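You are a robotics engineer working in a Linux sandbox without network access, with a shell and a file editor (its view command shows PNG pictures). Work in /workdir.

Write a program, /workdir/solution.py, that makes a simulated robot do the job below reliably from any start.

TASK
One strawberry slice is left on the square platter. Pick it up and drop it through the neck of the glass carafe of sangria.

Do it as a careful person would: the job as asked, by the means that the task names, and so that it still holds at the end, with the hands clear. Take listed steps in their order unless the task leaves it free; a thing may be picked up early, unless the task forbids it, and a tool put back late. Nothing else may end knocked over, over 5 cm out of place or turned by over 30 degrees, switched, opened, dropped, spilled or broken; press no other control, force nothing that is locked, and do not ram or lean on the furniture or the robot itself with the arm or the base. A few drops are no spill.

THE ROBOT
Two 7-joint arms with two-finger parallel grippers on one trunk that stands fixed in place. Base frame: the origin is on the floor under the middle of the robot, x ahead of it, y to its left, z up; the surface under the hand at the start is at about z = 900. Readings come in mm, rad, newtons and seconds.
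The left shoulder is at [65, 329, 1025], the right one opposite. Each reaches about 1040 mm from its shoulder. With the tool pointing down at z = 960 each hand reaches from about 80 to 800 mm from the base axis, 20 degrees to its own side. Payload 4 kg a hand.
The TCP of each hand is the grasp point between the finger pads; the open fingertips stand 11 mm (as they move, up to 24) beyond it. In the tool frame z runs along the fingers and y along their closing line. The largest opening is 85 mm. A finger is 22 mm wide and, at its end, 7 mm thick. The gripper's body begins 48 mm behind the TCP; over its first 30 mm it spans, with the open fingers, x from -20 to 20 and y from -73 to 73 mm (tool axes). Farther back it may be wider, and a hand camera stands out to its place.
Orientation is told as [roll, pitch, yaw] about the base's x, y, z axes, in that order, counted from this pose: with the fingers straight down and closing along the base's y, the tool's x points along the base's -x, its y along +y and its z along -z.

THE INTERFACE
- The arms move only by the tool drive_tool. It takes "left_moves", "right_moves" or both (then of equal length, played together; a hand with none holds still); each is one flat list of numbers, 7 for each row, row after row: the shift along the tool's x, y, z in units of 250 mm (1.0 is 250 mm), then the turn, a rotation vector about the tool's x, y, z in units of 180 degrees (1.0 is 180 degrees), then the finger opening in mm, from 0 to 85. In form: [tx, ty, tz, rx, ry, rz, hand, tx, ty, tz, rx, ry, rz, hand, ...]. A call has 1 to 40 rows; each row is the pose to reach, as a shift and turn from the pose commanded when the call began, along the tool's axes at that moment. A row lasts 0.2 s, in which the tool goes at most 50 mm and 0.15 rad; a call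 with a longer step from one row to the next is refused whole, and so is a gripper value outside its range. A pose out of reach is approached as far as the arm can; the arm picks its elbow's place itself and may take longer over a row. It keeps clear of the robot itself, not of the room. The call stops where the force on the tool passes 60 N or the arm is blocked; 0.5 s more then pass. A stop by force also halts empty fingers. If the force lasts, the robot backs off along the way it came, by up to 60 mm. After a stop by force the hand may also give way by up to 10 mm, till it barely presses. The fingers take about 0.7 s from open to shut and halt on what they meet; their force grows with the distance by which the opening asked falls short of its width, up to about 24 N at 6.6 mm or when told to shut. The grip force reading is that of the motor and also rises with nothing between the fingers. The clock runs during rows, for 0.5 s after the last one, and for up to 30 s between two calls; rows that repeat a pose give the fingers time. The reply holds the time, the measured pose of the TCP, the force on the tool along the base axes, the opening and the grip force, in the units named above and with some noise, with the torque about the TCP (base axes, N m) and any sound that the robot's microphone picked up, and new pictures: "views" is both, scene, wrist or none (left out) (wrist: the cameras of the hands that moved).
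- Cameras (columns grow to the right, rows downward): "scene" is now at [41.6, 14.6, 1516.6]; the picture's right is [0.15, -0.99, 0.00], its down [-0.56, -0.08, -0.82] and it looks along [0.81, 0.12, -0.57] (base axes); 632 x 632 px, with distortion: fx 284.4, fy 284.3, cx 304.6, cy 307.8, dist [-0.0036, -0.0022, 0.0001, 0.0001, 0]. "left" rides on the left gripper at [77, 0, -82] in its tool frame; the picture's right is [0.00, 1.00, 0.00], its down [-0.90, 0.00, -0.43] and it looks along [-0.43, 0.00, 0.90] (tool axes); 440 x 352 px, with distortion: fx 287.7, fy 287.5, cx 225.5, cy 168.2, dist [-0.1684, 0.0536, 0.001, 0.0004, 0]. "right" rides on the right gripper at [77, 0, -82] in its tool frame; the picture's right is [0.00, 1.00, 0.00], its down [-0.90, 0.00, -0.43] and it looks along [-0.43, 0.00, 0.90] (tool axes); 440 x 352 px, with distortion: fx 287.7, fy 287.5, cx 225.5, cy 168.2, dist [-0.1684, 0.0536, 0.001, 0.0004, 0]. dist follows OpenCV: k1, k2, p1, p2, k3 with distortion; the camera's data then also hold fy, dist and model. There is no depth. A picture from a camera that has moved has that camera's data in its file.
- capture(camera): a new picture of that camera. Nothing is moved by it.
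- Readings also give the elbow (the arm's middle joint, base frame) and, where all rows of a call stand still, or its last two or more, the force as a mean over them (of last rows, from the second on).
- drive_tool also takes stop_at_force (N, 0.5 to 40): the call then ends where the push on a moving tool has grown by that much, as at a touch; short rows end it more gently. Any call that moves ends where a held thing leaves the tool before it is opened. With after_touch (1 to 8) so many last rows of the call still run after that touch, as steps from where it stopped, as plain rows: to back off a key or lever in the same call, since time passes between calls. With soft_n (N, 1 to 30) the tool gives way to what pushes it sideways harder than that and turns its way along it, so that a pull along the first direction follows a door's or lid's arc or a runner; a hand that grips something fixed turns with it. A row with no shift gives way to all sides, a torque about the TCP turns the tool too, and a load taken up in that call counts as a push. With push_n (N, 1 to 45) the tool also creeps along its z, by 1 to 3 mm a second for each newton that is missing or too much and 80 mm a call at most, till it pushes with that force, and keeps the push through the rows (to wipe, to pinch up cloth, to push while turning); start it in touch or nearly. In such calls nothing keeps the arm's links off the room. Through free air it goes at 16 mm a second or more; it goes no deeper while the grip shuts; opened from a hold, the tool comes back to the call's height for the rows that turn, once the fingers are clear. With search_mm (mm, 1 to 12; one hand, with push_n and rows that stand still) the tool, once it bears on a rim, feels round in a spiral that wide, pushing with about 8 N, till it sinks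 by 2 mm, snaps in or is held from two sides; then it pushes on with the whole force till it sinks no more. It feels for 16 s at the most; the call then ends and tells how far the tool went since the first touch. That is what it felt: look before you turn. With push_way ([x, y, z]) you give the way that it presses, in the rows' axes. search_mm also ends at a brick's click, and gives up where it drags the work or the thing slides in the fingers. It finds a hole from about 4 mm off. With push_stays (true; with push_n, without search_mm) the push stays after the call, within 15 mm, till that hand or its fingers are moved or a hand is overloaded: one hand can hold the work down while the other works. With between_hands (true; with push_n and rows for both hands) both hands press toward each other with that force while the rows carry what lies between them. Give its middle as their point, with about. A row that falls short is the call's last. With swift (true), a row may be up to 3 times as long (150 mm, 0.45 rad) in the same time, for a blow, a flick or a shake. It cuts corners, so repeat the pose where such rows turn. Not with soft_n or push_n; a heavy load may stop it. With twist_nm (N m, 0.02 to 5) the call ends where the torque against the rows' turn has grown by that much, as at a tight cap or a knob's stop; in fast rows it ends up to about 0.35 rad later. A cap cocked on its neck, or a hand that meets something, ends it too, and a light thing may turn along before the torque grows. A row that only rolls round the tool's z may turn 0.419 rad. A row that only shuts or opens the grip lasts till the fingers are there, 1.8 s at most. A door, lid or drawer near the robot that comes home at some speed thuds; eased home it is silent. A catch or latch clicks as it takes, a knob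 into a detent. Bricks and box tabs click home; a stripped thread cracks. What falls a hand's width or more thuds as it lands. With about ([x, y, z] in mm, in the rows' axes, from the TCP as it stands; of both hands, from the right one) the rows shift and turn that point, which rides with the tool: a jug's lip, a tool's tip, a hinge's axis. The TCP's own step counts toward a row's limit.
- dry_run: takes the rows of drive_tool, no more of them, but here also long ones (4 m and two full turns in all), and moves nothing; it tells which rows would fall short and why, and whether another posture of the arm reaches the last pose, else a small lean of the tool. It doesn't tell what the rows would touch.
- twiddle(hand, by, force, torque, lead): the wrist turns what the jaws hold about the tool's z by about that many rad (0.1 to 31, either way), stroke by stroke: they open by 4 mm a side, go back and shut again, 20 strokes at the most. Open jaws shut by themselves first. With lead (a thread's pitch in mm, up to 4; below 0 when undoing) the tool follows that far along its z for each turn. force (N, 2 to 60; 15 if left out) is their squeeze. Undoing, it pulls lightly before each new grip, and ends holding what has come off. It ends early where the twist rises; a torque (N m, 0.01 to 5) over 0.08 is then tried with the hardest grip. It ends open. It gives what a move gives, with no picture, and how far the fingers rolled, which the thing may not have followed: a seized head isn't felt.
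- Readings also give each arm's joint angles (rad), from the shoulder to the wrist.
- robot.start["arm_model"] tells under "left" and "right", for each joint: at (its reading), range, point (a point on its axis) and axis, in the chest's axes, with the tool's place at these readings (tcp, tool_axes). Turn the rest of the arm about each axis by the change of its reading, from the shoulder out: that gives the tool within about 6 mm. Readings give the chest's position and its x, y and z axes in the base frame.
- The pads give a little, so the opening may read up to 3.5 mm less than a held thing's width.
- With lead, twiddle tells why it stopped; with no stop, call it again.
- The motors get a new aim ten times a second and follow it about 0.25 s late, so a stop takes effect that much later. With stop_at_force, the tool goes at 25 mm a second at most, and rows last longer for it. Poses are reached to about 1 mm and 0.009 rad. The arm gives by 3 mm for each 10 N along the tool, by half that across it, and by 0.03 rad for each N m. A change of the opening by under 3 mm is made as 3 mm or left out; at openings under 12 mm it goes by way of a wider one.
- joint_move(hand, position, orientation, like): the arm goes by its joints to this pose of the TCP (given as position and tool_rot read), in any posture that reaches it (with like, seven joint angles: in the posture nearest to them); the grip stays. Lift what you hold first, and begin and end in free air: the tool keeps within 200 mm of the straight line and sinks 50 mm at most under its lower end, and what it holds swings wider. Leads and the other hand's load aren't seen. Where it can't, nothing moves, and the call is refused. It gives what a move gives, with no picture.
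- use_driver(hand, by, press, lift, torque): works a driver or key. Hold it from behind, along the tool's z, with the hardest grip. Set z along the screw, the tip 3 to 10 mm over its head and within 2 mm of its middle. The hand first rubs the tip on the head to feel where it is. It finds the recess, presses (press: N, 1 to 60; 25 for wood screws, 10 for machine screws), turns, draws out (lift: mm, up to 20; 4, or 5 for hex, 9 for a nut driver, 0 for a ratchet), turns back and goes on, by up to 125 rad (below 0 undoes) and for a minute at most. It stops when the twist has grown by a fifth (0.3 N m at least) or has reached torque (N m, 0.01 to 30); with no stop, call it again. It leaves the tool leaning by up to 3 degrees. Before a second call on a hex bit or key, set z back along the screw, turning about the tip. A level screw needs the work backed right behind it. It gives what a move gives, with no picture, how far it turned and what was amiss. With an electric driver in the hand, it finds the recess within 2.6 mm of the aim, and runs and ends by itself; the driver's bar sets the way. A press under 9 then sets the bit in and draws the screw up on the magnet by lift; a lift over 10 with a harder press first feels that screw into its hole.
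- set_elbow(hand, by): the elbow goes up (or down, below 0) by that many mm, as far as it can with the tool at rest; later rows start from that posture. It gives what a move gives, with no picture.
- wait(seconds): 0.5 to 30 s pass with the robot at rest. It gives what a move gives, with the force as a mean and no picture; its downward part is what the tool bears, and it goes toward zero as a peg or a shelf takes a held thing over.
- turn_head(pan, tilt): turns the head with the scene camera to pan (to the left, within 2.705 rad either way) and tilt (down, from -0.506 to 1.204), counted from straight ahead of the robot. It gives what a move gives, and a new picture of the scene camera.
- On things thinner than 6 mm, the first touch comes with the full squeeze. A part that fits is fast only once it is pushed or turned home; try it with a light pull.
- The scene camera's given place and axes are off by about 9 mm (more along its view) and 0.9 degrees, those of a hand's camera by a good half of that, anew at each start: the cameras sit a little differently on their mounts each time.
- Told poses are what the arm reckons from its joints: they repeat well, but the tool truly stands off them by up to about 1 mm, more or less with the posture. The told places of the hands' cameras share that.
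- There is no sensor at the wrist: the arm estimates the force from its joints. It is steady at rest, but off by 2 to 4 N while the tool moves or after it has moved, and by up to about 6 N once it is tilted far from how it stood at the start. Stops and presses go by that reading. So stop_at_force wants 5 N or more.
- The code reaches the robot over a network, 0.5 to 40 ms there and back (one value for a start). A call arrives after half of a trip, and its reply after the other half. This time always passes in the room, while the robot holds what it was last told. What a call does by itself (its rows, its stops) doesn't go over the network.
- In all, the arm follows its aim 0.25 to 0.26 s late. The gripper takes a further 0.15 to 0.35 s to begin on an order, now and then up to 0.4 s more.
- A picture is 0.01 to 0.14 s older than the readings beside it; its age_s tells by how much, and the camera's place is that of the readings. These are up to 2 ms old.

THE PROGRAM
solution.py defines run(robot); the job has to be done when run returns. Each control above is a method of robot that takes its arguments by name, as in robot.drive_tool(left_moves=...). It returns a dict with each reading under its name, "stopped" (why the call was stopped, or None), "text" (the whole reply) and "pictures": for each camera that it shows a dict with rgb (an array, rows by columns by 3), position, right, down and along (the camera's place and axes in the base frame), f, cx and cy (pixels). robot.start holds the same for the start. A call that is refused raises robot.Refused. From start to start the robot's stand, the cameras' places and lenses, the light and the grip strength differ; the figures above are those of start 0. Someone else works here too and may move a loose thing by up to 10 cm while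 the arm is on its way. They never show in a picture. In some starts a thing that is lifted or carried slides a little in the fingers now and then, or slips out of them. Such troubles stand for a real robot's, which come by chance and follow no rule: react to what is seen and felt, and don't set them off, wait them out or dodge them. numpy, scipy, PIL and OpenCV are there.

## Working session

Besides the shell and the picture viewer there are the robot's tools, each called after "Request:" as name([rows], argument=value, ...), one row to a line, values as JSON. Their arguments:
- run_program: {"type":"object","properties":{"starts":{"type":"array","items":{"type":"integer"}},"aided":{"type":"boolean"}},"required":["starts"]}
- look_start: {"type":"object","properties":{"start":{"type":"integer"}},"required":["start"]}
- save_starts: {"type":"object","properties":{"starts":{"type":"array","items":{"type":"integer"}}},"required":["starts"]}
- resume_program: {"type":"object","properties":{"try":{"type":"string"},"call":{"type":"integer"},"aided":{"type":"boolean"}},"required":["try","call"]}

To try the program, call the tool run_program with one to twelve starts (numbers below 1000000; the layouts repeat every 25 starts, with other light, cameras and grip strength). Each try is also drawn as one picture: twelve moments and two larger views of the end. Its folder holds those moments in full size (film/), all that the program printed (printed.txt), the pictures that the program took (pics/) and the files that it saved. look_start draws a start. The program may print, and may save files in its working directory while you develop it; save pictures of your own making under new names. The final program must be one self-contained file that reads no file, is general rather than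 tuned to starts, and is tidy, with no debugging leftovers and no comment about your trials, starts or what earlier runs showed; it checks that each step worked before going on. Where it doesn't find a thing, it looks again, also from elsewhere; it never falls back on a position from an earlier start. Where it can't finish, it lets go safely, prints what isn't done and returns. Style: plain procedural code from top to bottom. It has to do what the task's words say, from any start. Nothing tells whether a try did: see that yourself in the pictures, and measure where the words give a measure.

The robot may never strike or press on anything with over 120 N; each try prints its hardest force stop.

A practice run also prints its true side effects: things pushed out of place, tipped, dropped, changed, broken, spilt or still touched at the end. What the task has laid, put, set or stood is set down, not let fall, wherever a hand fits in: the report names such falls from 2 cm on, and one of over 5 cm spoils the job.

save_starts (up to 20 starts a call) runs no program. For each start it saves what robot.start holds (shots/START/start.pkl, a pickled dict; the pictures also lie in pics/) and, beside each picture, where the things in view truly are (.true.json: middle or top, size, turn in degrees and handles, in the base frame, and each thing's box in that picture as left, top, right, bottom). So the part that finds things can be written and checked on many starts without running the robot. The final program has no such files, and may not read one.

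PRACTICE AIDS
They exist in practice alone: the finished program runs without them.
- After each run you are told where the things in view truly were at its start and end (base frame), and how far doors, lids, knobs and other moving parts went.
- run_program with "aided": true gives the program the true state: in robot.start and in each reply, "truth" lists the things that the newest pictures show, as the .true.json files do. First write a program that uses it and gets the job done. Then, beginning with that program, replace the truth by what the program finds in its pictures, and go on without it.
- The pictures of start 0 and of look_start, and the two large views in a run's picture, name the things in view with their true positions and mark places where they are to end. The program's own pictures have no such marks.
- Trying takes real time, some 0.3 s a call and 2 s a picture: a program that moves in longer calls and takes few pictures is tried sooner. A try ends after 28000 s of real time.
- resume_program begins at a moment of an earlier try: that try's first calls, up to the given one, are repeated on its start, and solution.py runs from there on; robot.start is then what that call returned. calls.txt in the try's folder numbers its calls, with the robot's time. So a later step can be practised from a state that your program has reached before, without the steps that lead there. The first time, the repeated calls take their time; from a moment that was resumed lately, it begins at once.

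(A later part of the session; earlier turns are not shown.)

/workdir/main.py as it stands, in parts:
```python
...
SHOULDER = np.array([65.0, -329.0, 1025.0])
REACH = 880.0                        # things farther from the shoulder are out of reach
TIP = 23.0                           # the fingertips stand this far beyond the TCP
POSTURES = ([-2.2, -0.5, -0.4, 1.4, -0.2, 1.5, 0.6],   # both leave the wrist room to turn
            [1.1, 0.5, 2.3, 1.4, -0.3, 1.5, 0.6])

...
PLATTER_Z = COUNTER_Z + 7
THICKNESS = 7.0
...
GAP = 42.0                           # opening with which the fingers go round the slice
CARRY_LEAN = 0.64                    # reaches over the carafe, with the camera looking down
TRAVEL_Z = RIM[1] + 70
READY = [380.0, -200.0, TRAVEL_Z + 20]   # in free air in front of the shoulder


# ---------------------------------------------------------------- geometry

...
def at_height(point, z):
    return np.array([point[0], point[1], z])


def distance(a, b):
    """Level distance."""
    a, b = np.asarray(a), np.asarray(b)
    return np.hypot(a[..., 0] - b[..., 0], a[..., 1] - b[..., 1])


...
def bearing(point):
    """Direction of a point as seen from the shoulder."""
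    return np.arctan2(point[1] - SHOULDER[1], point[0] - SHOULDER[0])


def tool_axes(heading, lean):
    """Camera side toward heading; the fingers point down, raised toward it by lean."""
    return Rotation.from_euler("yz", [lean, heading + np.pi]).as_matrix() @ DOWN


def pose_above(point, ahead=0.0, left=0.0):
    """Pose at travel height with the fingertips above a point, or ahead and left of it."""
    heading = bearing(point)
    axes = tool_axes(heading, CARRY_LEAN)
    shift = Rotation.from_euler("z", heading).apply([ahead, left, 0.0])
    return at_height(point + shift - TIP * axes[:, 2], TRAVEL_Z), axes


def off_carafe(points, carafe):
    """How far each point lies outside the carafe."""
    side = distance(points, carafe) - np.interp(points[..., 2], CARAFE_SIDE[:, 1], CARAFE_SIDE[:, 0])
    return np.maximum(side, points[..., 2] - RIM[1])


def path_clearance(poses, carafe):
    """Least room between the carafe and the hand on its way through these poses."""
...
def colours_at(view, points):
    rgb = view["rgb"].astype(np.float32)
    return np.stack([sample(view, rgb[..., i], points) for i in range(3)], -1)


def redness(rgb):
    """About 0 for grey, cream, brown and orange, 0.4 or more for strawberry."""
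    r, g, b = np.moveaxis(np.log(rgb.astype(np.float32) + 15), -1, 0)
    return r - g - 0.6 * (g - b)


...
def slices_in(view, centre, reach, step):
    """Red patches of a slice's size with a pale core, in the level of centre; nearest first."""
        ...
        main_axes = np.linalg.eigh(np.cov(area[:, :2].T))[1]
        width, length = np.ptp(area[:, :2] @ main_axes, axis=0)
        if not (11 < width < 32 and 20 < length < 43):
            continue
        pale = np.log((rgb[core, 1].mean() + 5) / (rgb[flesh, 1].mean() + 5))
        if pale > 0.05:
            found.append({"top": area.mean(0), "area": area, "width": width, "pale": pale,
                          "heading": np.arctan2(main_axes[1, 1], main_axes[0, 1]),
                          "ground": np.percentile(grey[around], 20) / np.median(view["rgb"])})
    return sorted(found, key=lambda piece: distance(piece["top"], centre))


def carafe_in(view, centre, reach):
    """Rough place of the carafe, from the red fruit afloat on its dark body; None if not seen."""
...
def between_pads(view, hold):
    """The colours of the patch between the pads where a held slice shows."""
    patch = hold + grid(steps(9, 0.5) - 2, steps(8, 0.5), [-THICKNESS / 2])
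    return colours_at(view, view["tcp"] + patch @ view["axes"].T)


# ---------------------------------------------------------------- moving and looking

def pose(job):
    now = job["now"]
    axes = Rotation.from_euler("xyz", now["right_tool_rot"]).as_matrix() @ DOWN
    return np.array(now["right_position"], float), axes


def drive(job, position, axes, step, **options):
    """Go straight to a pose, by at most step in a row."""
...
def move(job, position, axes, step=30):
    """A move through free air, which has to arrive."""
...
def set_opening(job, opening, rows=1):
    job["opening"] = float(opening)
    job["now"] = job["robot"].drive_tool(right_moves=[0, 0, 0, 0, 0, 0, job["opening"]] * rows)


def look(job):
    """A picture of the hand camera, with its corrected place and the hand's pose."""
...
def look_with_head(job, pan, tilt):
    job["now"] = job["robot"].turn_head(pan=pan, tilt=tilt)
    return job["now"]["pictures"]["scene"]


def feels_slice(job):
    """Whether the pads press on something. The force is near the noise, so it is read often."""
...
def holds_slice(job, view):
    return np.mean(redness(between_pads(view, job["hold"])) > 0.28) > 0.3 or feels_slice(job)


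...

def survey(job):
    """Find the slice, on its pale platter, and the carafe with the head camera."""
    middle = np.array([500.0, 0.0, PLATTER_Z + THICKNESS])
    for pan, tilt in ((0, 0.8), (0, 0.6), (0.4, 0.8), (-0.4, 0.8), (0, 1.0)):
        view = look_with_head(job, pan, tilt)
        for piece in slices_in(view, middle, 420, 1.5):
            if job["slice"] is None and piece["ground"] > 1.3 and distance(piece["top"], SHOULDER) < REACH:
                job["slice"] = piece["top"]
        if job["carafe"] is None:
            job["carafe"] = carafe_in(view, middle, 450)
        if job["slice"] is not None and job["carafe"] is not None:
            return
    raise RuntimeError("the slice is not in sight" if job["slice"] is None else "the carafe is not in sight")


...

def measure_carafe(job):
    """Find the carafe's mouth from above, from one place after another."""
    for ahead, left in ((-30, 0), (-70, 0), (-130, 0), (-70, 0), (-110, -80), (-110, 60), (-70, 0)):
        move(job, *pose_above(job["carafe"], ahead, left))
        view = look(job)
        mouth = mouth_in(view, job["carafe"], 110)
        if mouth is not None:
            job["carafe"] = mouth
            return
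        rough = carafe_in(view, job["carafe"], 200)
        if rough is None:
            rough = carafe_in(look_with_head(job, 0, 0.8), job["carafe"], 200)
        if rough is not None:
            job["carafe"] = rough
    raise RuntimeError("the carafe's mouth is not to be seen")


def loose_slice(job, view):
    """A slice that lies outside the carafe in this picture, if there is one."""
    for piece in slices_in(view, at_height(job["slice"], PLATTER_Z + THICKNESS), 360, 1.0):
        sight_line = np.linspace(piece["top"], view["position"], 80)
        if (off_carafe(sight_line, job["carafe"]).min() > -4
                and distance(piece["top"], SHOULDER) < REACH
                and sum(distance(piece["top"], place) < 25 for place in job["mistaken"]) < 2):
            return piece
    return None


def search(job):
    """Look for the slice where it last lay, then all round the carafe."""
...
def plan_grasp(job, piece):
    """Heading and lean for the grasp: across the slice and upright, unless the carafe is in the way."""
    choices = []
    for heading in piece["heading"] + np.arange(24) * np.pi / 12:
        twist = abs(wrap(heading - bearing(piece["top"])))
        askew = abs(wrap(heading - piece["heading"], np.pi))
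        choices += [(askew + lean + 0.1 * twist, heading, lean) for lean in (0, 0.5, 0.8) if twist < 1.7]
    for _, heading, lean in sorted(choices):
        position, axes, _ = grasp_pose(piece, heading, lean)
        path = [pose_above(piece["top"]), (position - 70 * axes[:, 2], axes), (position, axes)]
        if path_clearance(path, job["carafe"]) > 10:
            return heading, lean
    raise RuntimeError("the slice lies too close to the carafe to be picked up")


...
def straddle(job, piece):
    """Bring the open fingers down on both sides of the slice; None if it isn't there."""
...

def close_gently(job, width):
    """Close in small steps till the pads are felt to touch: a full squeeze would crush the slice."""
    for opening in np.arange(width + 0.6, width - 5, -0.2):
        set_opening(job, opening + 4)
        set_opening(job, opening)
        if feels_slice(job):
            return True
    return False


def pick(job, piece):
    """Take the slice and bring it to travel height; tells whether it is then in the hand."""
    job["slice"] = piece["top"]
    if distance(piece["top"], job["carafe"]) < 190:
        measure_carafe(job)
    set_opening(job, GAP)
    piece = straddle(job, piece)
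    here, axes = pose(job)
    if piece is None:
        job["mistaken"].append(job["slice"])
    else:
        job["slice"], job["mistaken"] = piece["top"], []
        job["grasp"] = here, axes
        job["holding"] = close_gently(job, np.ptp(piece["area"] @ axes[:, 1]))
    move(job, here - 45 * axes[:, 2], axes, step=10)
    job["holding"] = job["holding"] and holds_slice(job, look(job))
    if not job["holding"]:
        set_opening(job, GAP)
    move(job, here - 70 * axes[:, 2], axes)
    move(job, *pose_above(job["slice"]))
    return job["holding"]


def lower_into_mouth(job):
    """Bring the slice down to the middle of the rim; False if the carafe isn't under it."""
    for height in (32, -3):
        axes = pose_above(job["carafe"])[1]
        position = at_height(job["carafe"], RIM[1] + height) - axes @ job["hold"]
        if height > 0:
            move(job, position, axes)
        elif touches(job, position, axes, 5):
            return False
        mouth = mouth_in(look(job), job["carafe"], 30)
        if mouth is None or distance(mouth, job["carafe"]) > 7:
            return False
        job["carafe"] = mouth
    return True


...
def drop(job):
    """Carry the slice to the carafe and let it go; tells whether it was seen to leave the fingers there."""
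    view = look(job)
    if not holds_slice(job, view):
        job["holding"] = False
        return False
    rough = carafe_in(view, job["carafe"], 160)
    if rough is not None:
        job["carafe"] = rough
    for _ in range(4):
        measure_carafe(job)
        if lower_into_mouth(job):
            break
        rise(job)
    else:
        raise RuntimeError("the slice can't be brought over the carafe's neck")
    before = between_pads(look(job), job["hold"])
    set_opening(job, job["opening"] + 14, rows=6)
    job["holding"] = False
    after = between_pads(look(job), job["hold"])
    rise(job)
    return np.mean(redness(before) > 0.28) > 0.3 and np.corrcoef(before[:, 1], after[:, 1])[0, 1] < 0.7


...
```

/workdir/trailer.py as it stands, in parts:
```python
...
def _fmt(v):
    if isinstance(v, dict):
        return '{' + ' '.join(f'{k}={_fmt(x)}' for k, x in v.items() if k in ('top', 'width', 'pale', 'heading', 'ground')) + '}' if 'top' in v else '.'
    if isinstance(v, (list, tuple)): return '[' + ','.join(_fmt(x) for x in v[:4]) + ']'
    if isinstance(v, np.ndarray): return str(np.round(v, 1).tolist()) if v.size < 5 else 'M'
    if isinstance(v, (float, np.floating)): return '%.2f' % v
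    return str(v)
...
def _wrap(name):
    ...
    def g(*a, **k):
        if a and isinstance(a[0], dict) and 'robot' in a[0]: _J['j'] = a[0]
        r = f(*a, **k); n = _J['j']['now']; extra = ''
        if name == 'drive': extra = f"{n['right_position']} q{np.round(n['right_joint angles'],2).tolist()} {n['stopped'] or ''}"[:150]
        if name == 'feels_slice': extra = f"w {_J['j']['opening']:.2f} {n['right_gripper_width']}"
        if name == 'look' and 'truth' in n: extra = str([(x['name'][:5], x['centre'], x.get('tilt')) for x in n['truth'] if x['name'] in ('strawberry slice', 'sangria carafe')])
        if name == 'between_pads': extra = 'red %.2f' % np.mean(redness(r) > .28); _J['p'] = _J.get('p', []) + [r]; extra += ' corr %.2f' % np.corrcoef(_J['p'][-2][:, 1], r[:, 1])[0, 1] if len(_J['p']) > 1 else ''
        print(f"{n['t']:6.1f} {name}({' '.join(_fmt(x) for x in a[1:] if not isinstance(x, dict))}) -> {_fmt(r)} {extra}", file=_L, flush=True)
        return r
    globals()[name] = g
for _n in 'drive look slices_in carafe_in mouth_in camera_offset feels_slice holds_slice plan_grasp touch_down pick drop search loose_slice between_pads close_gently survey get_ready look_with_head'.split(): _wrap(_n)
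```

View /workdir/runs/018_start28/pics/007_right.png

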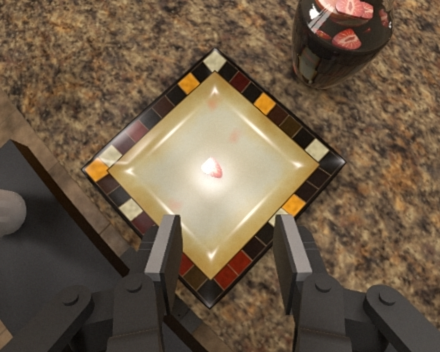

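```bash
cd /workdir && cp main.py main_v1.py && python3 - <<'EOF'
s=open('main.py').read()
def rep(a,b):
    global s
    assert s.count(a)==1,(s.count(a),a)
    s=s.replace(a,b)

rep('''REACH = 880.0                        # things farther from the shoulder are out of reach
''','''REACH = 880.0                        # things farther from the shoulder are out of reach
ARM = 705.0                          # shoulder to wrist, with the elbow still a little bent
HAND = 310.0                         # wrist to TCP
''')
rep('''READY = [380.0, -200.0, TRAVEL_Z + 20]   # in free air in front of the shoulder
''','''READY = [380.0, -200.0, TRAVEL_Z + 20]   # in free air in front of the shoulder
HEAD_POSES = ((0, 0.8), (0, 0.6), (0.4, 0.8), (-0.4, 0.8), (0, 1.0))
LOOKOUTS = ((380, -150), (380, 60), (500, 60), (500, -150))   # for the hand camera, if the head fails
''')
rep('''def pose_above(point, ahead=0.0, left=0.0):
    """Pose at travel height with the fingertips above a point, or ahead and left of it."""
    heading = bearing(point)
    axes = tool_axes(heading, CARRY_LEAN)
    shift = Rotation.from_euler("z", heading).apply([ahead, left, 0.0])
    return at_height(point + shift - TIP * axes[:, 2], TRAVEL_Z), axes
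''','''def in_reach(position, axes):
    return np.linalg.norm(position - HAND * axes[:, 2] - SHOULDER) < ARM


def pose_above(point, ahead=0.0, left=0.0):
    """Pose at travel height with the fingertips above a point, or ahead and left of it."""
    heading = bearing(point)
    tips = at_height(point, 0) + Rotation.from_euler("z", heading).apply([ahead, left, 0.0])
    for lean in np.arange(CARRY_LEAN, 1.2, 0.05):
        axes = tool_axes(heading, lean)
        position = at_height(tips - TIP * axes[:, 2], TRAVEL_Z)
        if in_reach(position, axes):
            break
    return position, axes
''')
rep('''    return colours_at(view, view["tcp"] + patch @ view["axes"].T)
''','''    return colours_at(view, view["tcp"] + patch @ view["axes"].T)


def alike(patch, other):
    return np.corrcoef(patch[:, 1], other[:, 1])[0, 1] > 0.6
''')
a=s.index('def survey(job):'); b=s.index('def measure_carafe(job):')
s=s[:a]+'''def survey(job, view):
    """Note the slice, on its pale platter, and the carafe; tells whether both are known by now."""
    middle = np.array([500.0, 0.0, PLATTER_Z + THICKNESS])
    for piece in slices_in(view, middle, 420, 1.5):
        if job["slice"] is None and piece["on_platter"] and distance(piece["top"], SHOULDER) < REACH:
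            job["slice"] = piece["top"]
    if job["carafe"] is None:
        job["carafe"] = carafe_in(view, middle, 450)
    return job["slice"] is not None and job["carafe"] is not None


def get_ready(job):
    """Rise over the things on the counter and swing the arm into a working posture."""
    here, axes = pose(job)
    drive(job, at_height(here, READY[2]), axes, 30)
    set_opening(job, GAP)
    joints = job["now"]["right_joint angles"]
    for like in POSTURES if joints[0] + joints[2] < 0 else POSTURES[::-1]:
        try:
            job["now"] = job["robot"].joint_move(
                hand="right", position=READY, orientation=[0, 0, -np.pi / 2], like=like)
            break
        except job["robot"].Refused:
            continue
    move(job, np.array(READY), tool_axes(np.pi / 2, 0))


def find_things(job):
    """Look over the counter with the head and, if that is not enough, with the hand."""
    known = any(survey(job, look_with_head(job, pan, tilt)) for pan, tilt in HEAD_POSES)
    get_ready(job)
    for point in LOOKOUTS:
        if not known:
            move(job, *pose_above(point))
            known = survey(job, look(job))
    if not known:
        raise RuntimeError("the slice is not in sight" if job["slice"] is None else "the carafe is not in sight")


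'''+s[b:]
rep('''"ground": np.percentile(grey[around], 20) / np.median(view["rgb"])})''',
    '''"on_platter": np.percentile(grey[around], 20) > 1.3 * np.median(view["rgb"])})''')
rep('''        if (off_carafe(sight_line, job["carafe"]).min() > -4
''','''        if ((piece["on_platter"] or piece["pale"] > 0.12)
                and off_carafe(sight_line, job["carafe"]).min() > -4
''')
rep('''    """Heading and lean for the grasp: across the slice and upright, unless the carafe is in the way."""''',
    '''    """Heading and lean for the grasp: across the slice and upright, if reach and carafe allow it."""''')
rep('''        if path_clearance(path, job["carafe"]) > 10:
            return heading, lean
    raise RuntimeError("the slice lies too close to the carafe to be picked up")
''','''        if all(in_reach(*stop) for stop in path) and path_clearance(path, job["carafe"]) > 10:
            return heading, lean
    raise RuntimeError("the slice lies too far off, or too close to the carafe, to be picked up")
''')
rep('''def close_gently(job, width):
    """Close in small steps till the pads are felt to touch: a full squeeze would crush the slice."""
    for opening in np.arange(width + 0.6, width - 5, -0.2):
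        set_opening(job, opening + 4)
''','''def close_gently(job, piece):
    """Close in small steps till the pads are felt to touch: a full squeeze would crush the slice."""
    across = np.ptp(piece["area"] @ pose(job)[1][:, 1])
    for opening in np.arange(across + 3, piece["width"] - 4, -0.2):
        set_opening(job, opening + 4)   # the gripper makes no step under 3 mm
''')
a=s.index('def pick(job, piece):'); b=s.index('def lower_into_mouth(job):')
s=s[:a]+'''def pick(job, piece):
    """Take the slice and bring it to travel height; tells whether it is then in the hand."""
    spot = piece["top"]
    if distance(spot, job["carafe"]) < 190:
        measure_carafe(job)
    set_opening(job, GAP)
    piece = straddle(job, piece)
    here, axes = job["grasp"] = pose(job)
    job["holding"] = piece is not None and close_gently(job, piece)
    if job["holding"]:
        job["slice"], job["mistaken"] = piece["top"], []
    else:
        job["mistaken"].append(spot)
    move(job, here - 45 * axes[:, 2], axes, step=10)
    job["holding"] = job["holding"] and holds_slice(job, look(job))
    if not job["holding"]:
        set_opening(job, GAP)
    move(job, here - 70 * axes[:, 2], axes)
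    move(job, *pose_above(spot))
    return job["holding"]


'''+s[b:]
rep('''    before = between_pads(look(job), job["hold"])
''','''    before = between_pads(look(job), job["hold"])
    arrived = alike(between_pads(view, job["hold"]), before) or feels_slice(job)
''')
rep('''    return np.mean(redness(before) > 0.28) > 0.3 and np.corrcoef(before[:, 1], after[:, 1])[0, 1] < 0.7
''','''    return arrived and not alike(before, after)
''')
rep('''    survey(job)
    get_ready(job)
    piece = search(job)
''','''    find_things(job)
    piece = search(job)
''')
open('main.py','w').write(s)
t=open('trailer.py').read()
t=t.replace("'heading', 'ground')","'heading', 'on_platter')").replace("survey get_ready","survey get_ready alike")
t=t.replace("if isinstance(v, (list, tuple))","if isinstance(v, (bool, np.bool_)): return str(v)\n    if isinstance(v, (list, tuple))")
t=t.replace("        if name == 'feels_slice'","        if name == 'alike': extra = 'c=%.2f' % np.corrcoef(a[0][:, 1], a[1][:, 1])[0, 1]\n        if name == 'feels_slice'")
open('trailer.py','w').write(t)
EOF
python3 -c "
import main,numpy as np
from scipy.spatial.transform import Rotation as R
print(main.tool_axes(np.pi/2,0).round(2)); print((R.from_euler('xyz',[0,0,-np.pi/2]).as_matrix()@main.DOWN).round(2))
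for p in ((660,50),(740,110),(760,150),(420,0)):
    q,a=main.pose_above(np.array(p,float)); print(p,q.round(),np.arccos(-a[2,2]).round(2),main.in_reach(q,a))
"
cat > summ.py <<'EOF'
import sys,glob,re
for d in sorted(glob.glob('runs/'+sys.argv[1]+'_*'),key=lambda s:int(s.split('start')[1])):
    try: T=open(d+'/trace.txt').read()
    except: print(d,'no trace'); continue
    f=lambda p: re.findall(p,T)
    print(d[5:],'picks',''.join(x[0] for x in f(r'pick\(\) -> (\w+)')),'drops',''.join(x[0] for x in f(r' drop\(\) -> (\w+)')),
      f(r'feels_slice\(\) -> True w (\S+ \S+)'),'lean',f(r'plan_grasp\(\) -> \[\S+,(\S+)\]')[2::3],
      'alike',f(r' c=(\S+)'),'mouth',len(f('mouth_in')),'None',len(f(r'mouth_in.*None')),'t',T.strip().split('\n')[-1].split()[0], open(d+'/printed.txt').read().strip().replace('\n',' | ')[:150])
EOF
cat main.py trailer.py > solution.py
```

```text
[[ 0.  1.  0.]
 [ 1. -0.  0.]
 [ 0.  0. -1.]]
[[-0.  1.  0.]
 [ 1.  0.  0.]
 [ 0.  0. -1.]]
(660, 50) [ 648.   43. 1189.] 0.64 True
(740, 110) [ 727.  102. 1189.] 0.74 True
(760, 150) [ 746.  140. 1189.] 0.84 True
(420, 0) [ 410.   -9. 1189.] 0.64 True
```

Request:
run_program(starts=[100,101,102,103,104,105,106,107,108,109,110,111])

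```text
start 100: the program ran to its end; ended at 155 s after 137 calls; force stops 0; side effects: none; picture: runs/019_start100/film.png
truly, at the start (base frame, mm): strawberry slice middle [420.0, 48.0, 911.0], turned -90.0 degrees; sangria carafe middle [660.0, 50.0, 1009.0], turned -90.0 degrees; red wine bottle middle [604.0, 370.0, 1049.0], turned -102.0 degrees; square platter middle [420.0, 50.0, 914.0], turned -90.0 degrees; brandy cap middle [725.0, -224.0, 1126.0], turned -137.0 degrees; brandy bottle middle [725.0, -224.0, 1017.0], turned -137.0 degrees; wooden spoon middle [552.0, 650.0, 908.0], turned 92.0 degrees; serving drawer middle [476.0, 115.0, 761.0], slid to 0.0 (shut 0.0, open 400.0)
truly, at the end (base frame, mm): strawberry slice middle [665.0, 53.0, 1050.0], turned -141.0 degrees; sangria carafe middle [660.0, 50.0, 1009.0], turned -90.0 degrees; strawberry slice middle [656.0, 51.0, 1043.0], turned 29.0 degrees; strawberry slice middle [665.0, 43.0, 1036.0], turned 117.0 degrees; orange slice middle [659.0, 60.0, 1029.0], turned -52.0 degrees; strawberry slice middle [662.0, 85.0, 1021.0], turned -87.0 degrees; red wine bottle middle [604.0, 370.0, 1049.0], turned -102.0 degrees; brandy cap middle [725.0, -224.0, 1126.0], turned -137.0 degrees; square platter middle [420.0, 50.0, 914.0], turned -90.0 degrees; brandy bottle middle [725.0, -224.0, 1017.0], turned -137.0 degrees; wooden spoon middle [552.0, 650.0, 908.0], turned 92.0 degrees; serving drawer middle [476.0, 115.0, 761.0], slid to 0.0 (shut 0.0, open 400.0)
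truly, parts that move: serving drawer slides from 0 (shut) to 400 (open) mm: 0 at the start, 0 to 0 on the way, 0 at the end
Done: the slice is in the carafe.

start 101: the program ran to its end; ended at 141 s after 125 calls; force stops 0; side effects: none; picture: runs/019_start101/film.png
truly, at the start (base frame, mm): strawberry slice middle [420.0, -52.0, 911.0], turned -90.0 degrees; sangria carafe middle [660.0, -50.0, 1009.0], turned -90.0 degrees; red wine bottle middle [604.0, 270.0, 1049.0], turned -102.0 degrees; brandy cap middle [725.0, -324.0, 1126.0], turned -137.0 degrees; square platter middle [420.0, -50.0, 914.0], turned -90.0 degrees; wooden spoon middle [552.0, 550.0, 908.0], turned 92.0 degrees; brandy bottle middle [725.0, -324.0, 1017.0], turned -137.0 degrees; apple wedge middle [700.0, 510.0, 911.0], turned 0.0 degrees; orange slice middle [664.0, 567.0, 909.0], turned 75.0 degrees; garnish dish middle [700.0, 550.0, 916.0], turned -90.0 degrees
truly, at the end (base frame, mm): strawberry slice middle [693.0, -24.0, 1023.0], turned 144.0 degrees; sangria carafe middle [660.0, -50.0, 1009.0], turned -90.0 degrees; strawberry slice middle [665.0, -57.0, 1036.0], turned 117.0 degrees; orange slice middle [659.0, -40.0, 1029.0], turned -52.0 degrees; strawberry slice middle [691.0, -88.0, 1012.0], turned -57.0 degrees; red wine bottle middle [604.0, 270.0, 1049.0], turned -102.0 degrees; brandy cap middle [725.0, -324.0, 1126.0], turned -137.0 degrees; square platter middle [420.0, -50.0, 914.0], turned -90.0 degrees; brandy bottle middle [725.0, -324.0, 1017.0], turned -137.0 degrees; wooden spoon middle [552.0, 550.0, 908.0], turned 92.0 degrees; apple wedge middle [700.0, 510.0, 911.0], turned 0.0 degrees; orange slice middle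 [664.0, 567.0, 909.0], turned 75.0 degrees; garnish dish middle [700.0, 550.0, 916.0], turned -90.0 degrees; serving drawer middle [476.0, 15.0, 761.0], slid to 0.0 (shut 0.0, open 400.0)
truly, parts that move: serving drawer slides from 0 (shut) to 400 (open) mm: 0 at the start, 0 to 0 on the way, 0 at the end
Done: the slice is in the carafe.

start 102: the program ran to its end; ended at 151 s after 137 calls; force stops 0; side effects: none; picture: runs/019_start102/film.png
truly, at the start (base frame, mm): strawberry slice middle [420.0, -2.0, 911.0], turned -90.0 degrees; sangria carafe middle [660.0, 0.0, 1009.0], turned -90.0 degrees; red wine bottle middle [604.0, 320.0, 1049.0], turned -102.0 degrees; brandy cap middle [725.0, -274.0, 1126.0], turned -137.0 degrees; brandy bottle middle [725.0, -274.0, 1017.0], turned -137.0 degrees; wooden spoon middle [552.0, 600.0, 908.0], turned 92.0 degrees; square platter middle [420.0, 0.0, 914.0], turned -90.0 degrees
truly, at the end (base frame, mm): strawberry slice middle [666.0, 3.0, 1050.0], turned -147.0 degrees; sangria carafe middle [660.0, 0.0, 1009.0], turned -90.0 degrees; strawberry slice middle [656.0, 1.0, 1043.0], turned 28.0 degrees; strawberry slice middle [665.0, -7.0, 1036.0], turned 117.0 degrees; orange slice middle [658.0, 10.0, 1029.0], turned -52.0 degrees; strawberry slice middle [662.0, 34.0, 1021.0], turned -87.0 degrees; red wine bottle middle [604.0, 320.0, 1049.0], turned -102.0 degrees; brandy cap middle [725.0, -274.0, 1126.0], turned -137.0 degrees; square platter middle [420.0, 0.0, 914.0], turned -90.0 degrees; brandy bottle middle [725.0, -274.0, 1017.0], turned -137.0 degrees; wooden spoon middle [552.0, 600.0, 908.0], turned 92.0 degrees
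truly, parts that move: serving drawer slides from 0 (shut) to 400 (open) mm: 0 at the start, 0 to 0 on the way, 0 at the end
Done: the slice is in the carafe.

start 103: the program ran to its end; ended at 155 s after 127 calls; force stops 0; side effects: none; picture: runs/019_start103/film.png
truly, at the start (base frame, mm): strawberry slice middle [420.0, 48.0, 911.0], turned -90.0 degrees; sangria carafe middle [660.0, 50.0, 1009.0], turned -90.0 degrees; red wine bottle middle [604.0, 370.0, 1049.0], turned -102.0 degrees; square platter middle [420.0, 50.0, 914.0], turned -90.0 degrees; brandy cap middle [725.0, -224.0, 1126.0], turned -137.0 degrees; brandy bottle middle [725.0, -224.0, 1017.0], turned -137.0 degrees; wooden spoon middle [552.0, 650.0, 908.0], turned 92.0 degrees; serving drawer middle [476.0, 115.0, 761.0], slid to 0.0 (shut 0.0, open 400.0)
truly, at the end (base frame, mm): strawberry slice middle [668.0, 53.0, 1050.0], turned -144.0 degrees; sangria carafe middle [660.0, 50.0, 1009.0], turned -90.0 degrees; strawberry slice middle [656.0, 50.0, 1043.0], turned 30.0 degrees; strawberry slice middle [665.0, 43.0, 1036.0], turned 117.0 degrees; orange slice middle [658.0, 60.0, 1029.0], turned -52.0 degrees; strawberry slice middle [662.0, 84.0, 1021.0], turned -87.0 degrees; red wine bottle middle [604.0, 370.0, 1049.0], turned -102.0 degrees; brandy cap middle [725.0, -224.0, 1126.0], turned -137.0 degrees; square platter middle [420.0, 50.0, 914.0], turned -90.0 degrees; brandy bottle middle [725.0, -224.0, 1017.0], turned -137.0 degrees; wooden spoon middle [552.0, 650.0, 908.0], turned 92.0 degrees; serving drawer middle [476.0, 115.0, 761.0], slid to 0.0 (shut 0.0, open 400.0)
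truly, parts that move: serving drawer slides from 0 (shut) to 400 (open) mm: 0 at the start, 0 to 0 on the way, 0 at the end
Done: the slice is in the carafe.

start 104: the program ran to its end; ended at 168 s after 141 calls; force stops 0; side effects: none; picture: runs/019_start104/film.png
truly, at the start (base frame, mm): strawberry slice middle [420.0, -52.0, 911.0], turned -90.0 degrees; sangria carafe middle [660.0, -50.0, 1009.0], turned -90.0 degrees; red wine bottle middle [604.0, 270.0, 1049.0], turned -102.0 degrees; brandy cap middle [725.0, -324.0, 1126.0], turned -137.0 degrees; square platter middle [420.0, -50.0, 914.0], turned -90.0 degrees; wooden spoon middle [552.0, 550.0, 908.0], turned 92.0 degrees; brandy bottle middle [725.0, -324.0, 1017.0], turned -137.0 degrees; apple wedge middle [700.0, 510.0, 911.0], turned 0.0 degrees; orange slice middle [664.0, 567.0, 909.0], turned 75.0 degrees; garnish dish middle [700.0, 550.0, 916.0], turned -90.0 degrees
truly, at the end (base frame, mm): strawberry slice middle [665.0, -46.0, 1050.0], turned -152.0 degrees; sangria carafe middle [660.0, -50.0, 1009.0], turned -90.0 degrees; strawberry slice middle [656.0, -48.0, 1043.0], turned 27.0 degrees; strawberry slice middle [665.0, -57.0, 1036.0], turned 117.0 degrees; orange slice middle [658.0, -40.0, 1029.0], turned -52.0 degrees; strawberry slice middle [662.0, -15.0, 1021.0], turned -87.0 degrees; red wine bottle middle [604.0, 270.0, 1049.0], turned -102.0 degrees; brandy cap middle [725.0, -324.0, 1126.0], turned -137.0 degrees; square platter middle [420.0, -50.0, 914.0], turned -90.0 degrees; brandy bottle middle [725.0, -324.0, 1017.0], turned -137.0 degrees; wooden spoon middle [552.0, 550.0, 908.0], turned 92.0 degrees; apple wedge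 middle [700.0, 510.0, 911.0], turned 0.0 degrees; orange slice middle [664.0, 567.0, 909.0], turned 75.0 degrees; garnish dish middle [700.0, 550.0, 916.0], turned -90.0 degrees; serving drawer middle [476.0, 15.0, 761.0], slid to 0.0 (shut 0.0, open 400.0)
truly, parts that move: serving drawer slides from 0 (shut) to 400 (open) mm: 0 at the start, 0 to 0 on the way, 0 at the end
Done: the slice is in the carafe.

start 105: the program ran to its end; ended at 146 s after 122 calls; force stops 0; side effects: none; picture: runs/019_start105/film.png
truly, at the start (base frame, mm): strawberry slice middle [420.0, -2.0, 911.0], turned -90.0 degrees; sangria carafe middle [660.0, 0.0, 1009.0], turned -90.0 degrees; red wine bottle middle [604.0, 320.0, 1049.0], turned -102.0 degrees; brandy cap middle [725.0, -274.0, 1126.0], turned -137.0 degrees; brandy bottle middle [725.0, -274.0, 1017.0], turned -137.0 degrees; wooden spoon middle [552.0, 600.0, 908.0], turned 92.0 degrees; square platter middle [420.0, 0.0, 914.0], turned -90.0 degrees
truly, at the end (base frame, mm): strawberry slice middle [663.0, 0.0, 1051.0], turned -147.0 degrees; sangria carafe middle [660.0, 0.0, 1009.0], turned -90.0 degrees; strawberry slice middle [655.0, 0.0, 1043.0], turned 29.0 degrees; strawberry slice middle [664.0, -7.0, 1036.0], turned 118.0 degrees; orange slice middle [658.0, 10.0, 1029.0], turned -52.0 degrees; strawberry slice middle [662.0, 35.0, 1021.0], turned -87.0 degrees; red wine bottle middle [604.0, 320.0, 1049.0], turned -102.0 degrees; brandy cap middle [725.0, -274.0, 1126.0], turned -137.0 degrees; square platter middle [420.0, 0.0, 914.0], turned -90.0 degrees; brandy bottle middle [725.0, -274.0, 1017.0], turned -137.0 degrees; wooden spoon middle [552.0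, 600.0, 908.0], turned 92.0 degrees
truly, parts that move: serving drawer slides from 0 (shut) to 400 (open) mm: 0 at the start, 0 to 0 on the way, 0 at the end
Done: the slice is in the carafe.

start 106: the program ran to its end; ended at 168 s after 147 calls; force stops 0; side effects: none; picture: runs/019_start106/film.png
truly, at the start (base frame, mm): strawberry slice middle [420.0, 48.0, 911.0], turned -90.0 degrees; sangria carafe middle [660.0, 50.0, 1009.0], turned -90.0 degrees; red wine bottle middle [604.0, 370.0, 1049.0], turned -102.0 degrees; square platter middle [420.0, 50.0, 914.0], turned -90.0 degrees; brandy cap middle [725.0, -224.0, 1126.0], turned -137.0 degrees; brandy bottle middle [725.0, -224.0, 1017.0], turned -137.0 degrees; wooden spoon middle [552.0, 650.0, 908.0], turned 92.0 degrees; serving drawer middle [476.0, 115.0, 761.0], slid to 0.0 (shut 0.0, open 400.0)
truly, at the end (base frame, mm): strawberry slice middle [666.0, 55.0, 1050.0], turned -150.0 degrees; sangria carafe middle [660.0, 50.0, 1009.0], turned -90.0 degrees; strawberry slice middle [657.0, 52.0, 1043.0], turned 28.0 degrees; strawberry slice middle [665.0, 43.0, 1036.0], turned 117.0 degrees; orange slice middle [659.0, 60.0, 1029.0], turned -52.0 degrees; strawberry slice middle [662.0, 84.0, 1021.0], turned -87.0 degrees; red wine bottle middle [604.0, 370.0, 1049.0], turned -102.0 degrees; brandy cap middle [725.0, -224.0, 1126.0], turned -137.0 degrees; square platter middle [420.0, 50.0, 914.0], turned -90.0 degrees; brandy bottle middle [725.0, -224.0, 1017.0], turned -137.0 degrees; wooden spoon middle [552.0, 650.0, 908.0], turned 92.0 degrees; serving drawer middle [476.0, 115.0, 761.0], slid to 0.0 (shut 0.0, open 400.0)
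truly, parts that move: serving drawer slides from 0 (shut) to 400 (open) mm: 0 at the start, 0 to 0 on the way, 0 at the end
Done: the slice is in the carafe.

start 107: the program ran to its end; ended at 150 s after 132 calls; force stops 0; side effects: none; picture: runs/019_start107/film.png
truly, at the start (base frame, mm): strawberry slice middle [420.0, -52.0, 911.0], turned -90.0 degrees; sangria carafe middle [660.0, -50.0, 1009.0], turned -90.0 degrees; red wine bottle middle [604.0, 270.0, 1049.0], turned -102.0 degrees; brandy cap middle [725.0, -324.0, 1126.0], turned -137.0 degrees; square platter middle [420.0, -50.0, 914.0], turned -90.0 degrees; wooden spoon middle [552.0, 550.0, 908.0], turned 92.0 degrees; brandy bottle middle [725.0, -324.0, 1017.0], turned -137.0 degrees; apple wedge middle [700.0, 510.0, 911.0], turned 0.0 degrees; orange slice middle [664.0, 567.0, 909.0], turned 75.0 degrees; garnish dish middle [700.0, 550.0, 916.0], turned -90.0 degrees
truly, at the end (base frame, mm): strawberry slice middle [669.0, -44.0, 1050.0], turned -156.0 degrees; sangria carafe middle [660.0, -50.0, 1009.0], turned -90.0 degrees; strawberry slice middle [657.0, -48.0, 1043.0], turned 26.0 degrees; strawberry slice middle [665.0, -57.0, 1036.0], turned 118.0 degrees; orange slice middle [658.0, -40.0, 1029.0], turned -52.0 degrees; strawberry slice middle [662.0, -16.0, 1021.0], turned -87.0 degrees; red wine bottle middle [604.0, 270.0, 1049.0], turned -102.0 degrees; brandy cap middle [725.0, -324.0, 1126.0], turned -137.0 degrees; square platter middle [420.0, -50.0, 914.0], turned -90.0 degrees; brandy bottle middle [725.0, -324.0, 1017.0], turned -137.0 degrees; wooden spoon middle [552.0, 550.0, 908.0], turned 92.0 degrees; apple wedge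 middle [700.0, 510.0, 911.0], turned 0.0 degrees; orange slice middle [664.0, 567.0, 909.0], turned 75.0 degrees; serving drawer middle [476.0, 15.0, 761.0], slid to 0.0 (shut 0.0, open 400.0); garnish dish middle [700.0, 550.0, 916.0], turned -90.0 degrees
truly, parts that move: serving drawer slides from 0 (shut) to 400 (open) mm: 0 at the start, 0 to 0 on the way, 0 at the end
Done: the slice is in the carafe.

start 108: the program ran to its end; ended at 159 s after 142 calls; force stops 0; side effects: none; picture: runs/019_start108/film.png
truly, at the start (base frame, mm): strawberry slice middle [420.0, -2.0, 911.0], turned -90.0 degrees; sangria carafe middle [660.0, 0.0, 1009.0], turned -90.0 degrees; red wine bottle middle [604.0, 320.0, 1049.0], turned -102.0 degrees; brandy cap middle [725.0, -274.0, 1126.0], turned -137.0 degrees; brandy bottle middle [725.0, -274.0, 1017.0], turned -137.0 degrees; wooden spoon middle [552.0, 600.0, 908.0], turned 92.0 degrees; square platter middle [420.0, 0.0, 914.0], turned -90.0 degrees
truly, at the end (base frame, mm): strawberry slice middle [685.0, 30.0, 1024.0], turned -140.0 degrees; sangria carafe middle [660.0, 0.0, 1009.0], turned -90.0 degrees; strawberry slice middle [665.0, -7.0, 1036.0], turned 118.0 degrees; orange slice middle [658.0, 10.0, 1029.0], turned -52.0 degrees; red wine bottle middle [604.0, 320.0, 1049.0], turned -102.0 degrees; brandy cap middle [725.0, -274.0, 1126.0], turned -137.0 degrees; square platter middle [420.0, 0.0, 914.0], turned -90.0 degrees; brandy bottle middle [725.0, -274.0, 1017.0], turned -137.0 degrees; wooden spoon middle [552.0, 600.0, 908.0], turned 92.0 degrees
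truly, parts that move: serving drawer slides from 0 (shut) to 400 (open) mm: 0 at the start, 0 to 0 on the way, 0 at the end
Done: the slice is in the carafe.

start 109: the program ran to its end; ended at 165 s after 150 calls; force stops 0; side effects: none; picture: runs/019_start109/film.png
truly, at the start (base frame, mm): strawberry slice middle [420.0, 48.0, 911.0], turned -90.0 degrees; sangria carafe middle [660.0, 50.0, 1009.0], turned -90.0 degrees; red wine bottle middle [604.0, 370.0, 1049.0], turned -102.0 degrees; square platter middle [420.0, 50.0, 914.0], turned -90.0 degrees; brandy cap middle [725.0, -224.0, 1126.0], turned -137.0 degrees; brandy bottle middle [725.0, -224.0, 1017.0], turned -137.0 degrees; wooden spoon middle [552.0, 650.0, 908.0], turned 92.0 degrees; serving drawer middle [476.0, 115.0, 761.0], slid to 0.0 (shut 0.0, open 400.0)
truly, at the end (base frame, mm): strawberry slice middle [685.0, 80.0, 1024.0], turned -148.0 degrees; sangria carafe middle [660.0, 50.0, 1009.0], turned -90.0 degrees; strawberry slice middle [665.0, 44.0, 1036.0], turned 118.0 degrees; orange slice middle [658.0, 60.0, 1029.0], turned -52.0 degrees; red wine bottle middle [604.0, 370.0, 1049.0], turned -102.0 degrees; brandy cap middle [725.0, -224.0, 1126.0], turned -137.0 degrees; square platter middle [420.0, 50.0, 914.0], turned -90.0 degrees; brandy bottle middle [725.0, -224.0, 1017.0], turned -137.0 degrees; wooden spoon middle [552.0, 650.0, 908.0], turned 92.0 degrees; serving drawer middle [476.0, 115.0, 761.0], slid to 0.0 (shut 0.0, open 400.0)
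truly, parts that move: serving drawer slides from 0 (shut) to 400 (open) mm: 0 at the start, 0 to 0 on the way, 0 at the end
Done: the slice is in the carafe.

start 110: the program ran to its end; ended at 167 s after 147 calls; force stops 0; side effects: none; picture: runs/019_start110/film.png
truly, at the start (base frame, mm): strawberry slice middle [420.0, -52.0, 911.0], turned -90.0 degrees; sangria carafe middle [660.0, -50.0, 1009.0], turned -90.0 degrees; red wine bottle middle [604.0, 270.0, 1049.0], turned -102.0 degrees; brandy cap middle [725.0, -324.0, 1126.0], turned -137.0 degrees; square platter middle [420.0, -50.0, 914.0], turned -90.0 degrees; wooden spoon middle [552.0, 550.0, 908.0], turned 92.0 degrees; brandy bottle middle [725.0, -324.0, 1017.0], turned -137.0 degrees; apple wedge middle [700.0, 510.0, 911.0], turned 0.0 degrees; orange slice middle [664.0, 567.0, 909.0], turned 75.0 degrees; garnish dish middle [700.0, 550.0, 916.0], turned -90.0 degrees
truly, at the end (base frame, mm): strawberry slice middle [667.0, -45.0, 1050.0], turned -163.0 degrees; sangria carafe middle [660.0, -50.0, 1009.0], turned -90.0 degrees; strawberry slice middle [656.0, -48.0, 1043.0], turned 27.0 degrees; strawberry slice middle [665.0, -57.0, 1036.0], turned 117.0 degrees; orange slice middle [659.0, -40.0, 1029.0], turned -52.0 degrees; strawberry slice middle [662.0, -15.0, 1021.0], turned -87.0 degrees; red wine bottle middle [604.0, 270.0, 1049.0], turned -102.0 degrees; brandy cap middle [725.0, -324.0, 1126.0], turned -137.0 degrees; square platter middle [420.0, -50.0, 914.0], turned -90.0 degrees; brandy bottle middle [725.0, -324.0, 1017.0], turned -137.0 degrees; wooden spoon middle [552.0, 550.0, 908.0], turned 92.0 degrees; apple wedge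 middle [700.0, 510.0, 911.0], turned 0.0 degrees; orange slice middle [664.0, 567.0, 909.0], turned 75.0 degrees; garnish dish middle [700.0, 550.0, 916.0], turned -90.0 degrees; serving drawer middle [476.0, 15.0, 761.0], slid to 0.0 (shut 0.0, open 400.0)
truly, parts that move: serving drawer slides from 0 (shut) to 400 (open) mm: 0 at the start, 0 to 0 on the way, 0 at the end
Done: the slice is in the carafe.

start 111: the program ran to its end; ended at 158 s after 140 calls; force stops 0; side effects: none; picture: runs/019_start111/film.png
truly, at the start (base frame, mm): strawberry slice middle [420.0, -2.0, 911.0], turned -90.0 degrees; sangria carafe middle [660.0, 0.0, 1009.0], turned -90.0 degrees; red wine bottle middle [604.0, 320.0, 1049.0], turned -102.0 degrees; brandy cap middle [725.0, -274.0, 1126.0], turned -137.0 degrees; brandy bottle middle [725.0, -274.0, 1017.0], turned -137.0 degrees; wooden spoon middle [552.0, 600.0, 908.0], turned 92.0 degrees; square platter middle [420.0, 0.0, 914.0], turned -90.0 degrees
truly, at the end (base frame, mm): strawberry slice middle [688.0, 35.0, 1022.0], turned 160.0 degrees; sangria carafe middle [660.0, 0.0, 1009.0], turned -90.0 degrees; strawberry slice middle [665.0, -7.0, 1036.0], turned 118.0 degrees; orange slice middle [658.0, 10.0, 1029.0], turned -52.0 degrees; red wine bottle middle [604.0, 320.0, 1049.0], turned -102.0 degrees; brandy cap middle [725.0, -274.0, 1126.0], turned -137.0 degrees; square platter middle [420.0, 0.0, 914.0], turned -90.0 degrees; brandy bottle middle [725.0, -274.0, 1017.0], turned -137.0 degrees; wooden spoon middle [552.0, 600.0, 908.0], turned 92.0 degrees
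truly, parts that move: serving drawer slides from 0 (shut) to 400 (open) mm: 0 at the start, 0 to 0 on the way, 0 at the end
Done: the slice is in the carafe.
```

```bash
cd /workdir; python3 summ.py 019
```

```text
019_start100 picks T drops T ['22.71 22.8'] lean ['0'] alike ['0.89', '-0.12'] mouth 3 None 0 t 155.0 Done: the slice is in the carafe.
019_start101 picks T drops T ['23.32 23.0', '23.32 23.0'] lean ['0'] alike ['0.58', '0.01'] mouth 3 None 0 t 141.1 Done: the slice is in the carafe.
019_start102 picks T drops T ['23.07 23.3'] lean ['0'] alike ['0.83', '0.05'] mouth 3 None 0 t 151.0 Done: the slice is in the carafe.
019_start103 picks T drops T ['22.54 22.5'] lean ['0'] alike ['0.83', '0.26'] mouth 3 None 0 t 155.0 Done: the slice is in the carafe.
019_start104 picks T drops T ['23.14 23.2'] lean ['0'] alike ['0.92', '-0.18'] mouth 3 None 0 t 168.1 Done: the slice is in the carafe.
019_start105 picks T drops T ['22.76 22.9'] lean ['0'] alike ['0.83', '0.18'] mouth 3 None 0 t 146.2 Done: the slice is in the carafe.
019_start106 picks T drops T ['22.63 22.4'] lean ['0'] alike ['0.81', '-0.15'] mouth 3 None 0 t 167.9 Done: the slice is in the carafe.
019_start107 picks T drops T ['23.02 23.2'] lean ['0'] alike ['0.79', '0.11'] mouth 3 None 0 t 150.3 Done: the slice is in the carafe.
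019_start108 picks T drops T ['22.48 22.3'] lean ['0'] alike ['0.69', '-0.18'] mouth 3 None 0 t 158.6 Done: the slice is in the carafe.
019_start109 picks T drops T ['22.74 22.4', '22.74 22.4'] lean ['0'] alike ['0.53', '-0.38'] mouth 3 None 0 t 165.4 Done: the slice is in the carafe.
019_start110 picks T drops T ['22.62 22.4'] lean ['0'] alike ['0.87', '0.28'] mouth 3 None 0 t 166.7 Done: the slice is in the carafe.
019_start111 picks T drops T ['22.72 22.8', '22.72 22.8'] lean ['0'] alike ['0.57', '0.09'] mouth 3 None 0 t 157.7 Done: the slice is in the carafe.
```

View /workdir/runs/019_start100/film.png

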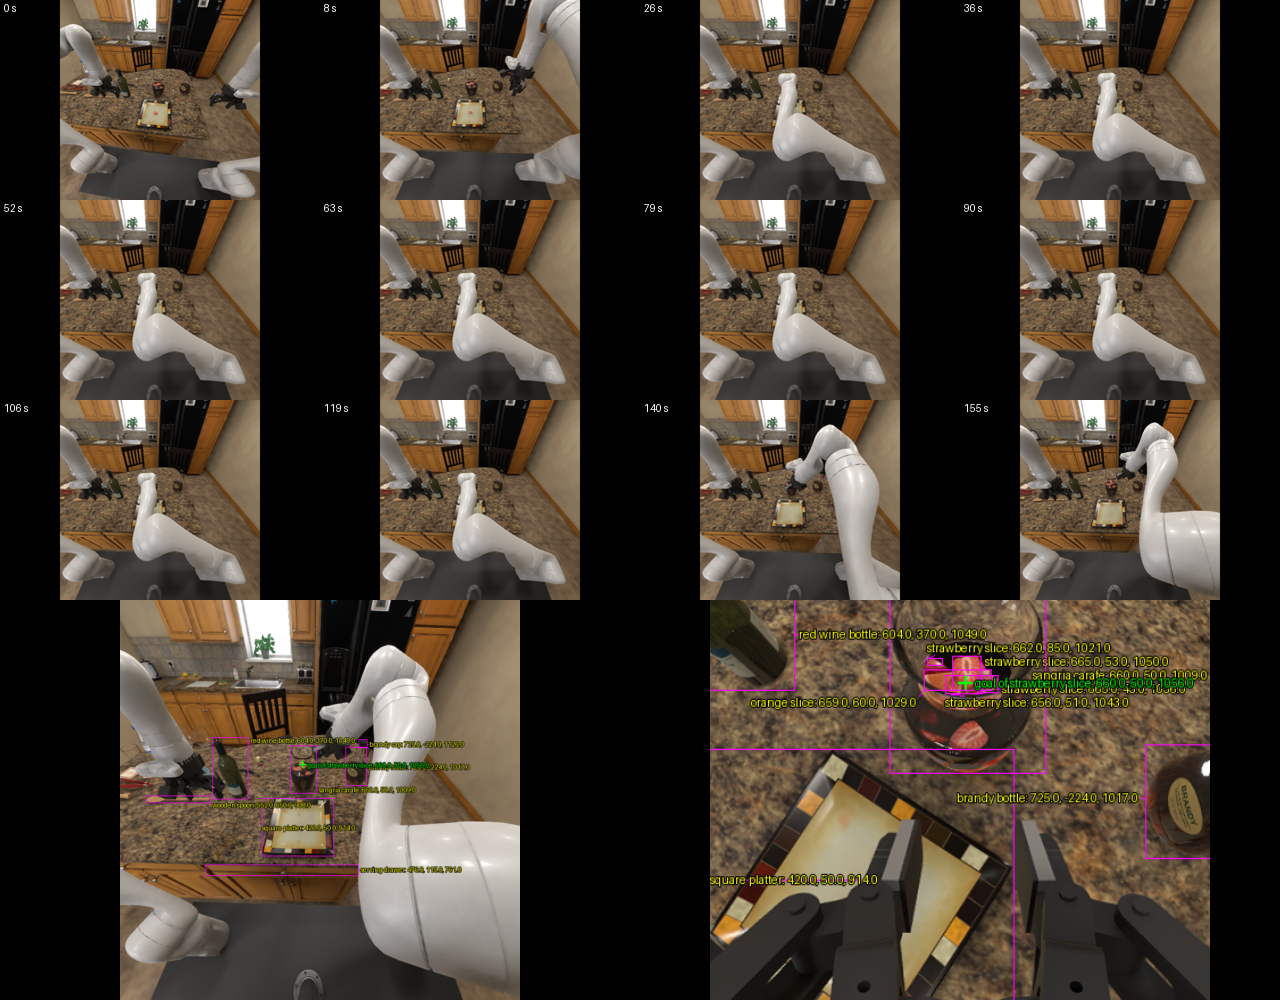

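```bash
cd /workdir && for d in runs/019_*; do echo -n "${d: -3}: "; grep -E "feels_slice" $d/trace.txt | sed -E 's/.*feels_slice\(\) -> (.)[a-z]+ w (\S+) (\S+)/\1 \2 \3/' | python3 -c "
import sys,itertools
R=[l.split() for l in sys.stdin]
print(' | '.join(f'{k} asked {g[0][1]}..{g[-1][1]} '+''.join(x[0] for x in g) for k,g in ((k,list(g)) for k,g in itertools.groupby(R,key=lambda r:r[2]))))"; done; sed -n 20,40p runs/019_start100/calls.txt | cut -c1-150
```

```text
100: 26.2 asked 26.31..25.91 FFF | 25.1 asked 25.71..24.91 FFFFF | 24.3 asked 24.71..23.91 FFFFF | 23.2 asked 23.71..22.91 FFFFF | 22.8 asked 22.71..22.71 T
101: 25.7 asked 26.12..25.32 FFFFF | 25.0 asked 25.12..24.32 FFFFF | 24.2 asked 24.12..23.52 FFFF | 23.0 asked 23.32..23.32 TT
102: 26.9 asked 26.67..26.27 FFF | 25.7 asked 26.07..25.27 FFFFF | 24.7 asked 25.07..24.27 FFFFF | 23.5 asked 24.07..23.27 FFFFF | 23.3 asked 23.07..23.07 T
103: 26.1 asked 25.74..25.74 F | 25.2 asked 25.54..24.74 FFFFF | 24.0 asked 24.54..23.74 FFFFF | 23.1 asked 23.54..22.74 FFFFF | 22.5 asked 22.54..22.54 T
104: 27.0 asked 26.74..26.34 FFF | 25.8 asked 26.14..25.34 FFFFF | 24.7 asked 25.14..24.34 FFFFF | 23.6 asked 24.14..23.34 FFFFF | 23.2 asked 23.14..23.14 T
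105: 25.5 asked 25.76..24.96 FFFFF | 24.4 asked 24.76..23.96 FFFFF | 23.7 asked 23.76..22.96 FFFFF | 22.9 asked 22.76..22.76 T
106: 25.8 asked 26.63..25.63 FFFFFF | 25.2 asked 25.43..24.63 FFFFF | 24.1 asked 24.43..23.83 FFFF | 23.1 asked 23.63..22.83 FFFFF | 22.4 asked 22.63..22.63 T
107: 25.9 asked 26.22..25.62 FFFF | 24.8 asked 25.42..24.62 FFFFF | 23.9 asked 24.42..23.42 FFFFFF | 23.2 asked 23.22..23.02 FT
108: 25.9 asked 26.28..25.68 FFFF | 25.2 asked 25.48..24.68 FFFFF | 24.1 asked 24.48..23.68 FFFFF | 23.0 asked 23.48..22.68 FFFFF | 22.3 asked 22.48..22.48 T
109: 26.4 asked 26.34..25.74 FFFF | 25.2 asked 25.54..24.74 FFFFF | 24.4 asked 24.54..23.94 FFFF | 23.2 asked 23.74..22.94 FFFFF | 22.4 asked 22.74..22.74 TT
110: 26.4 asked 26.62..25.82 FFFFF | 25.3 asked 25.62..24.82 FFFFF | 24.3 asked 24.62..23.82 FFFFF | 23.2 asked 23.62..22.82 FFFFF | 22.4 asked 22.62..22.62 T
111: 26.4 asked 26.12..25.92 FF | 25.7 asked 25.72..25.12 FFFF | 24.5 asked 24.92..24.12 FFFFF | 23.6 asked 23.92..22.92 FFFFFF | 22.8 asked 22.72..22.72 TT
20 27.0 s drive_tool
21 28.3 s drive_tool
22 29.5 s drive_tool
23 30.6 s wait
24 31.6 s wait
25 32.6 s wait
26 33.8 s drive_tool
27 35.0 s drive_tool
28 36.0 s wait
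29 37.0 s wait
30 38.0 s wait
31 39.2 s drive_tool
32 40.2 s drive_tool
33 41.2 s wait
34 42.2 s wait
35 43.2 s wait
36 44.5 s drive_tool
37 45.7 s drive_tool
38 46.7 s wait
39 47.7 s wait
40 48.8 s wait
```

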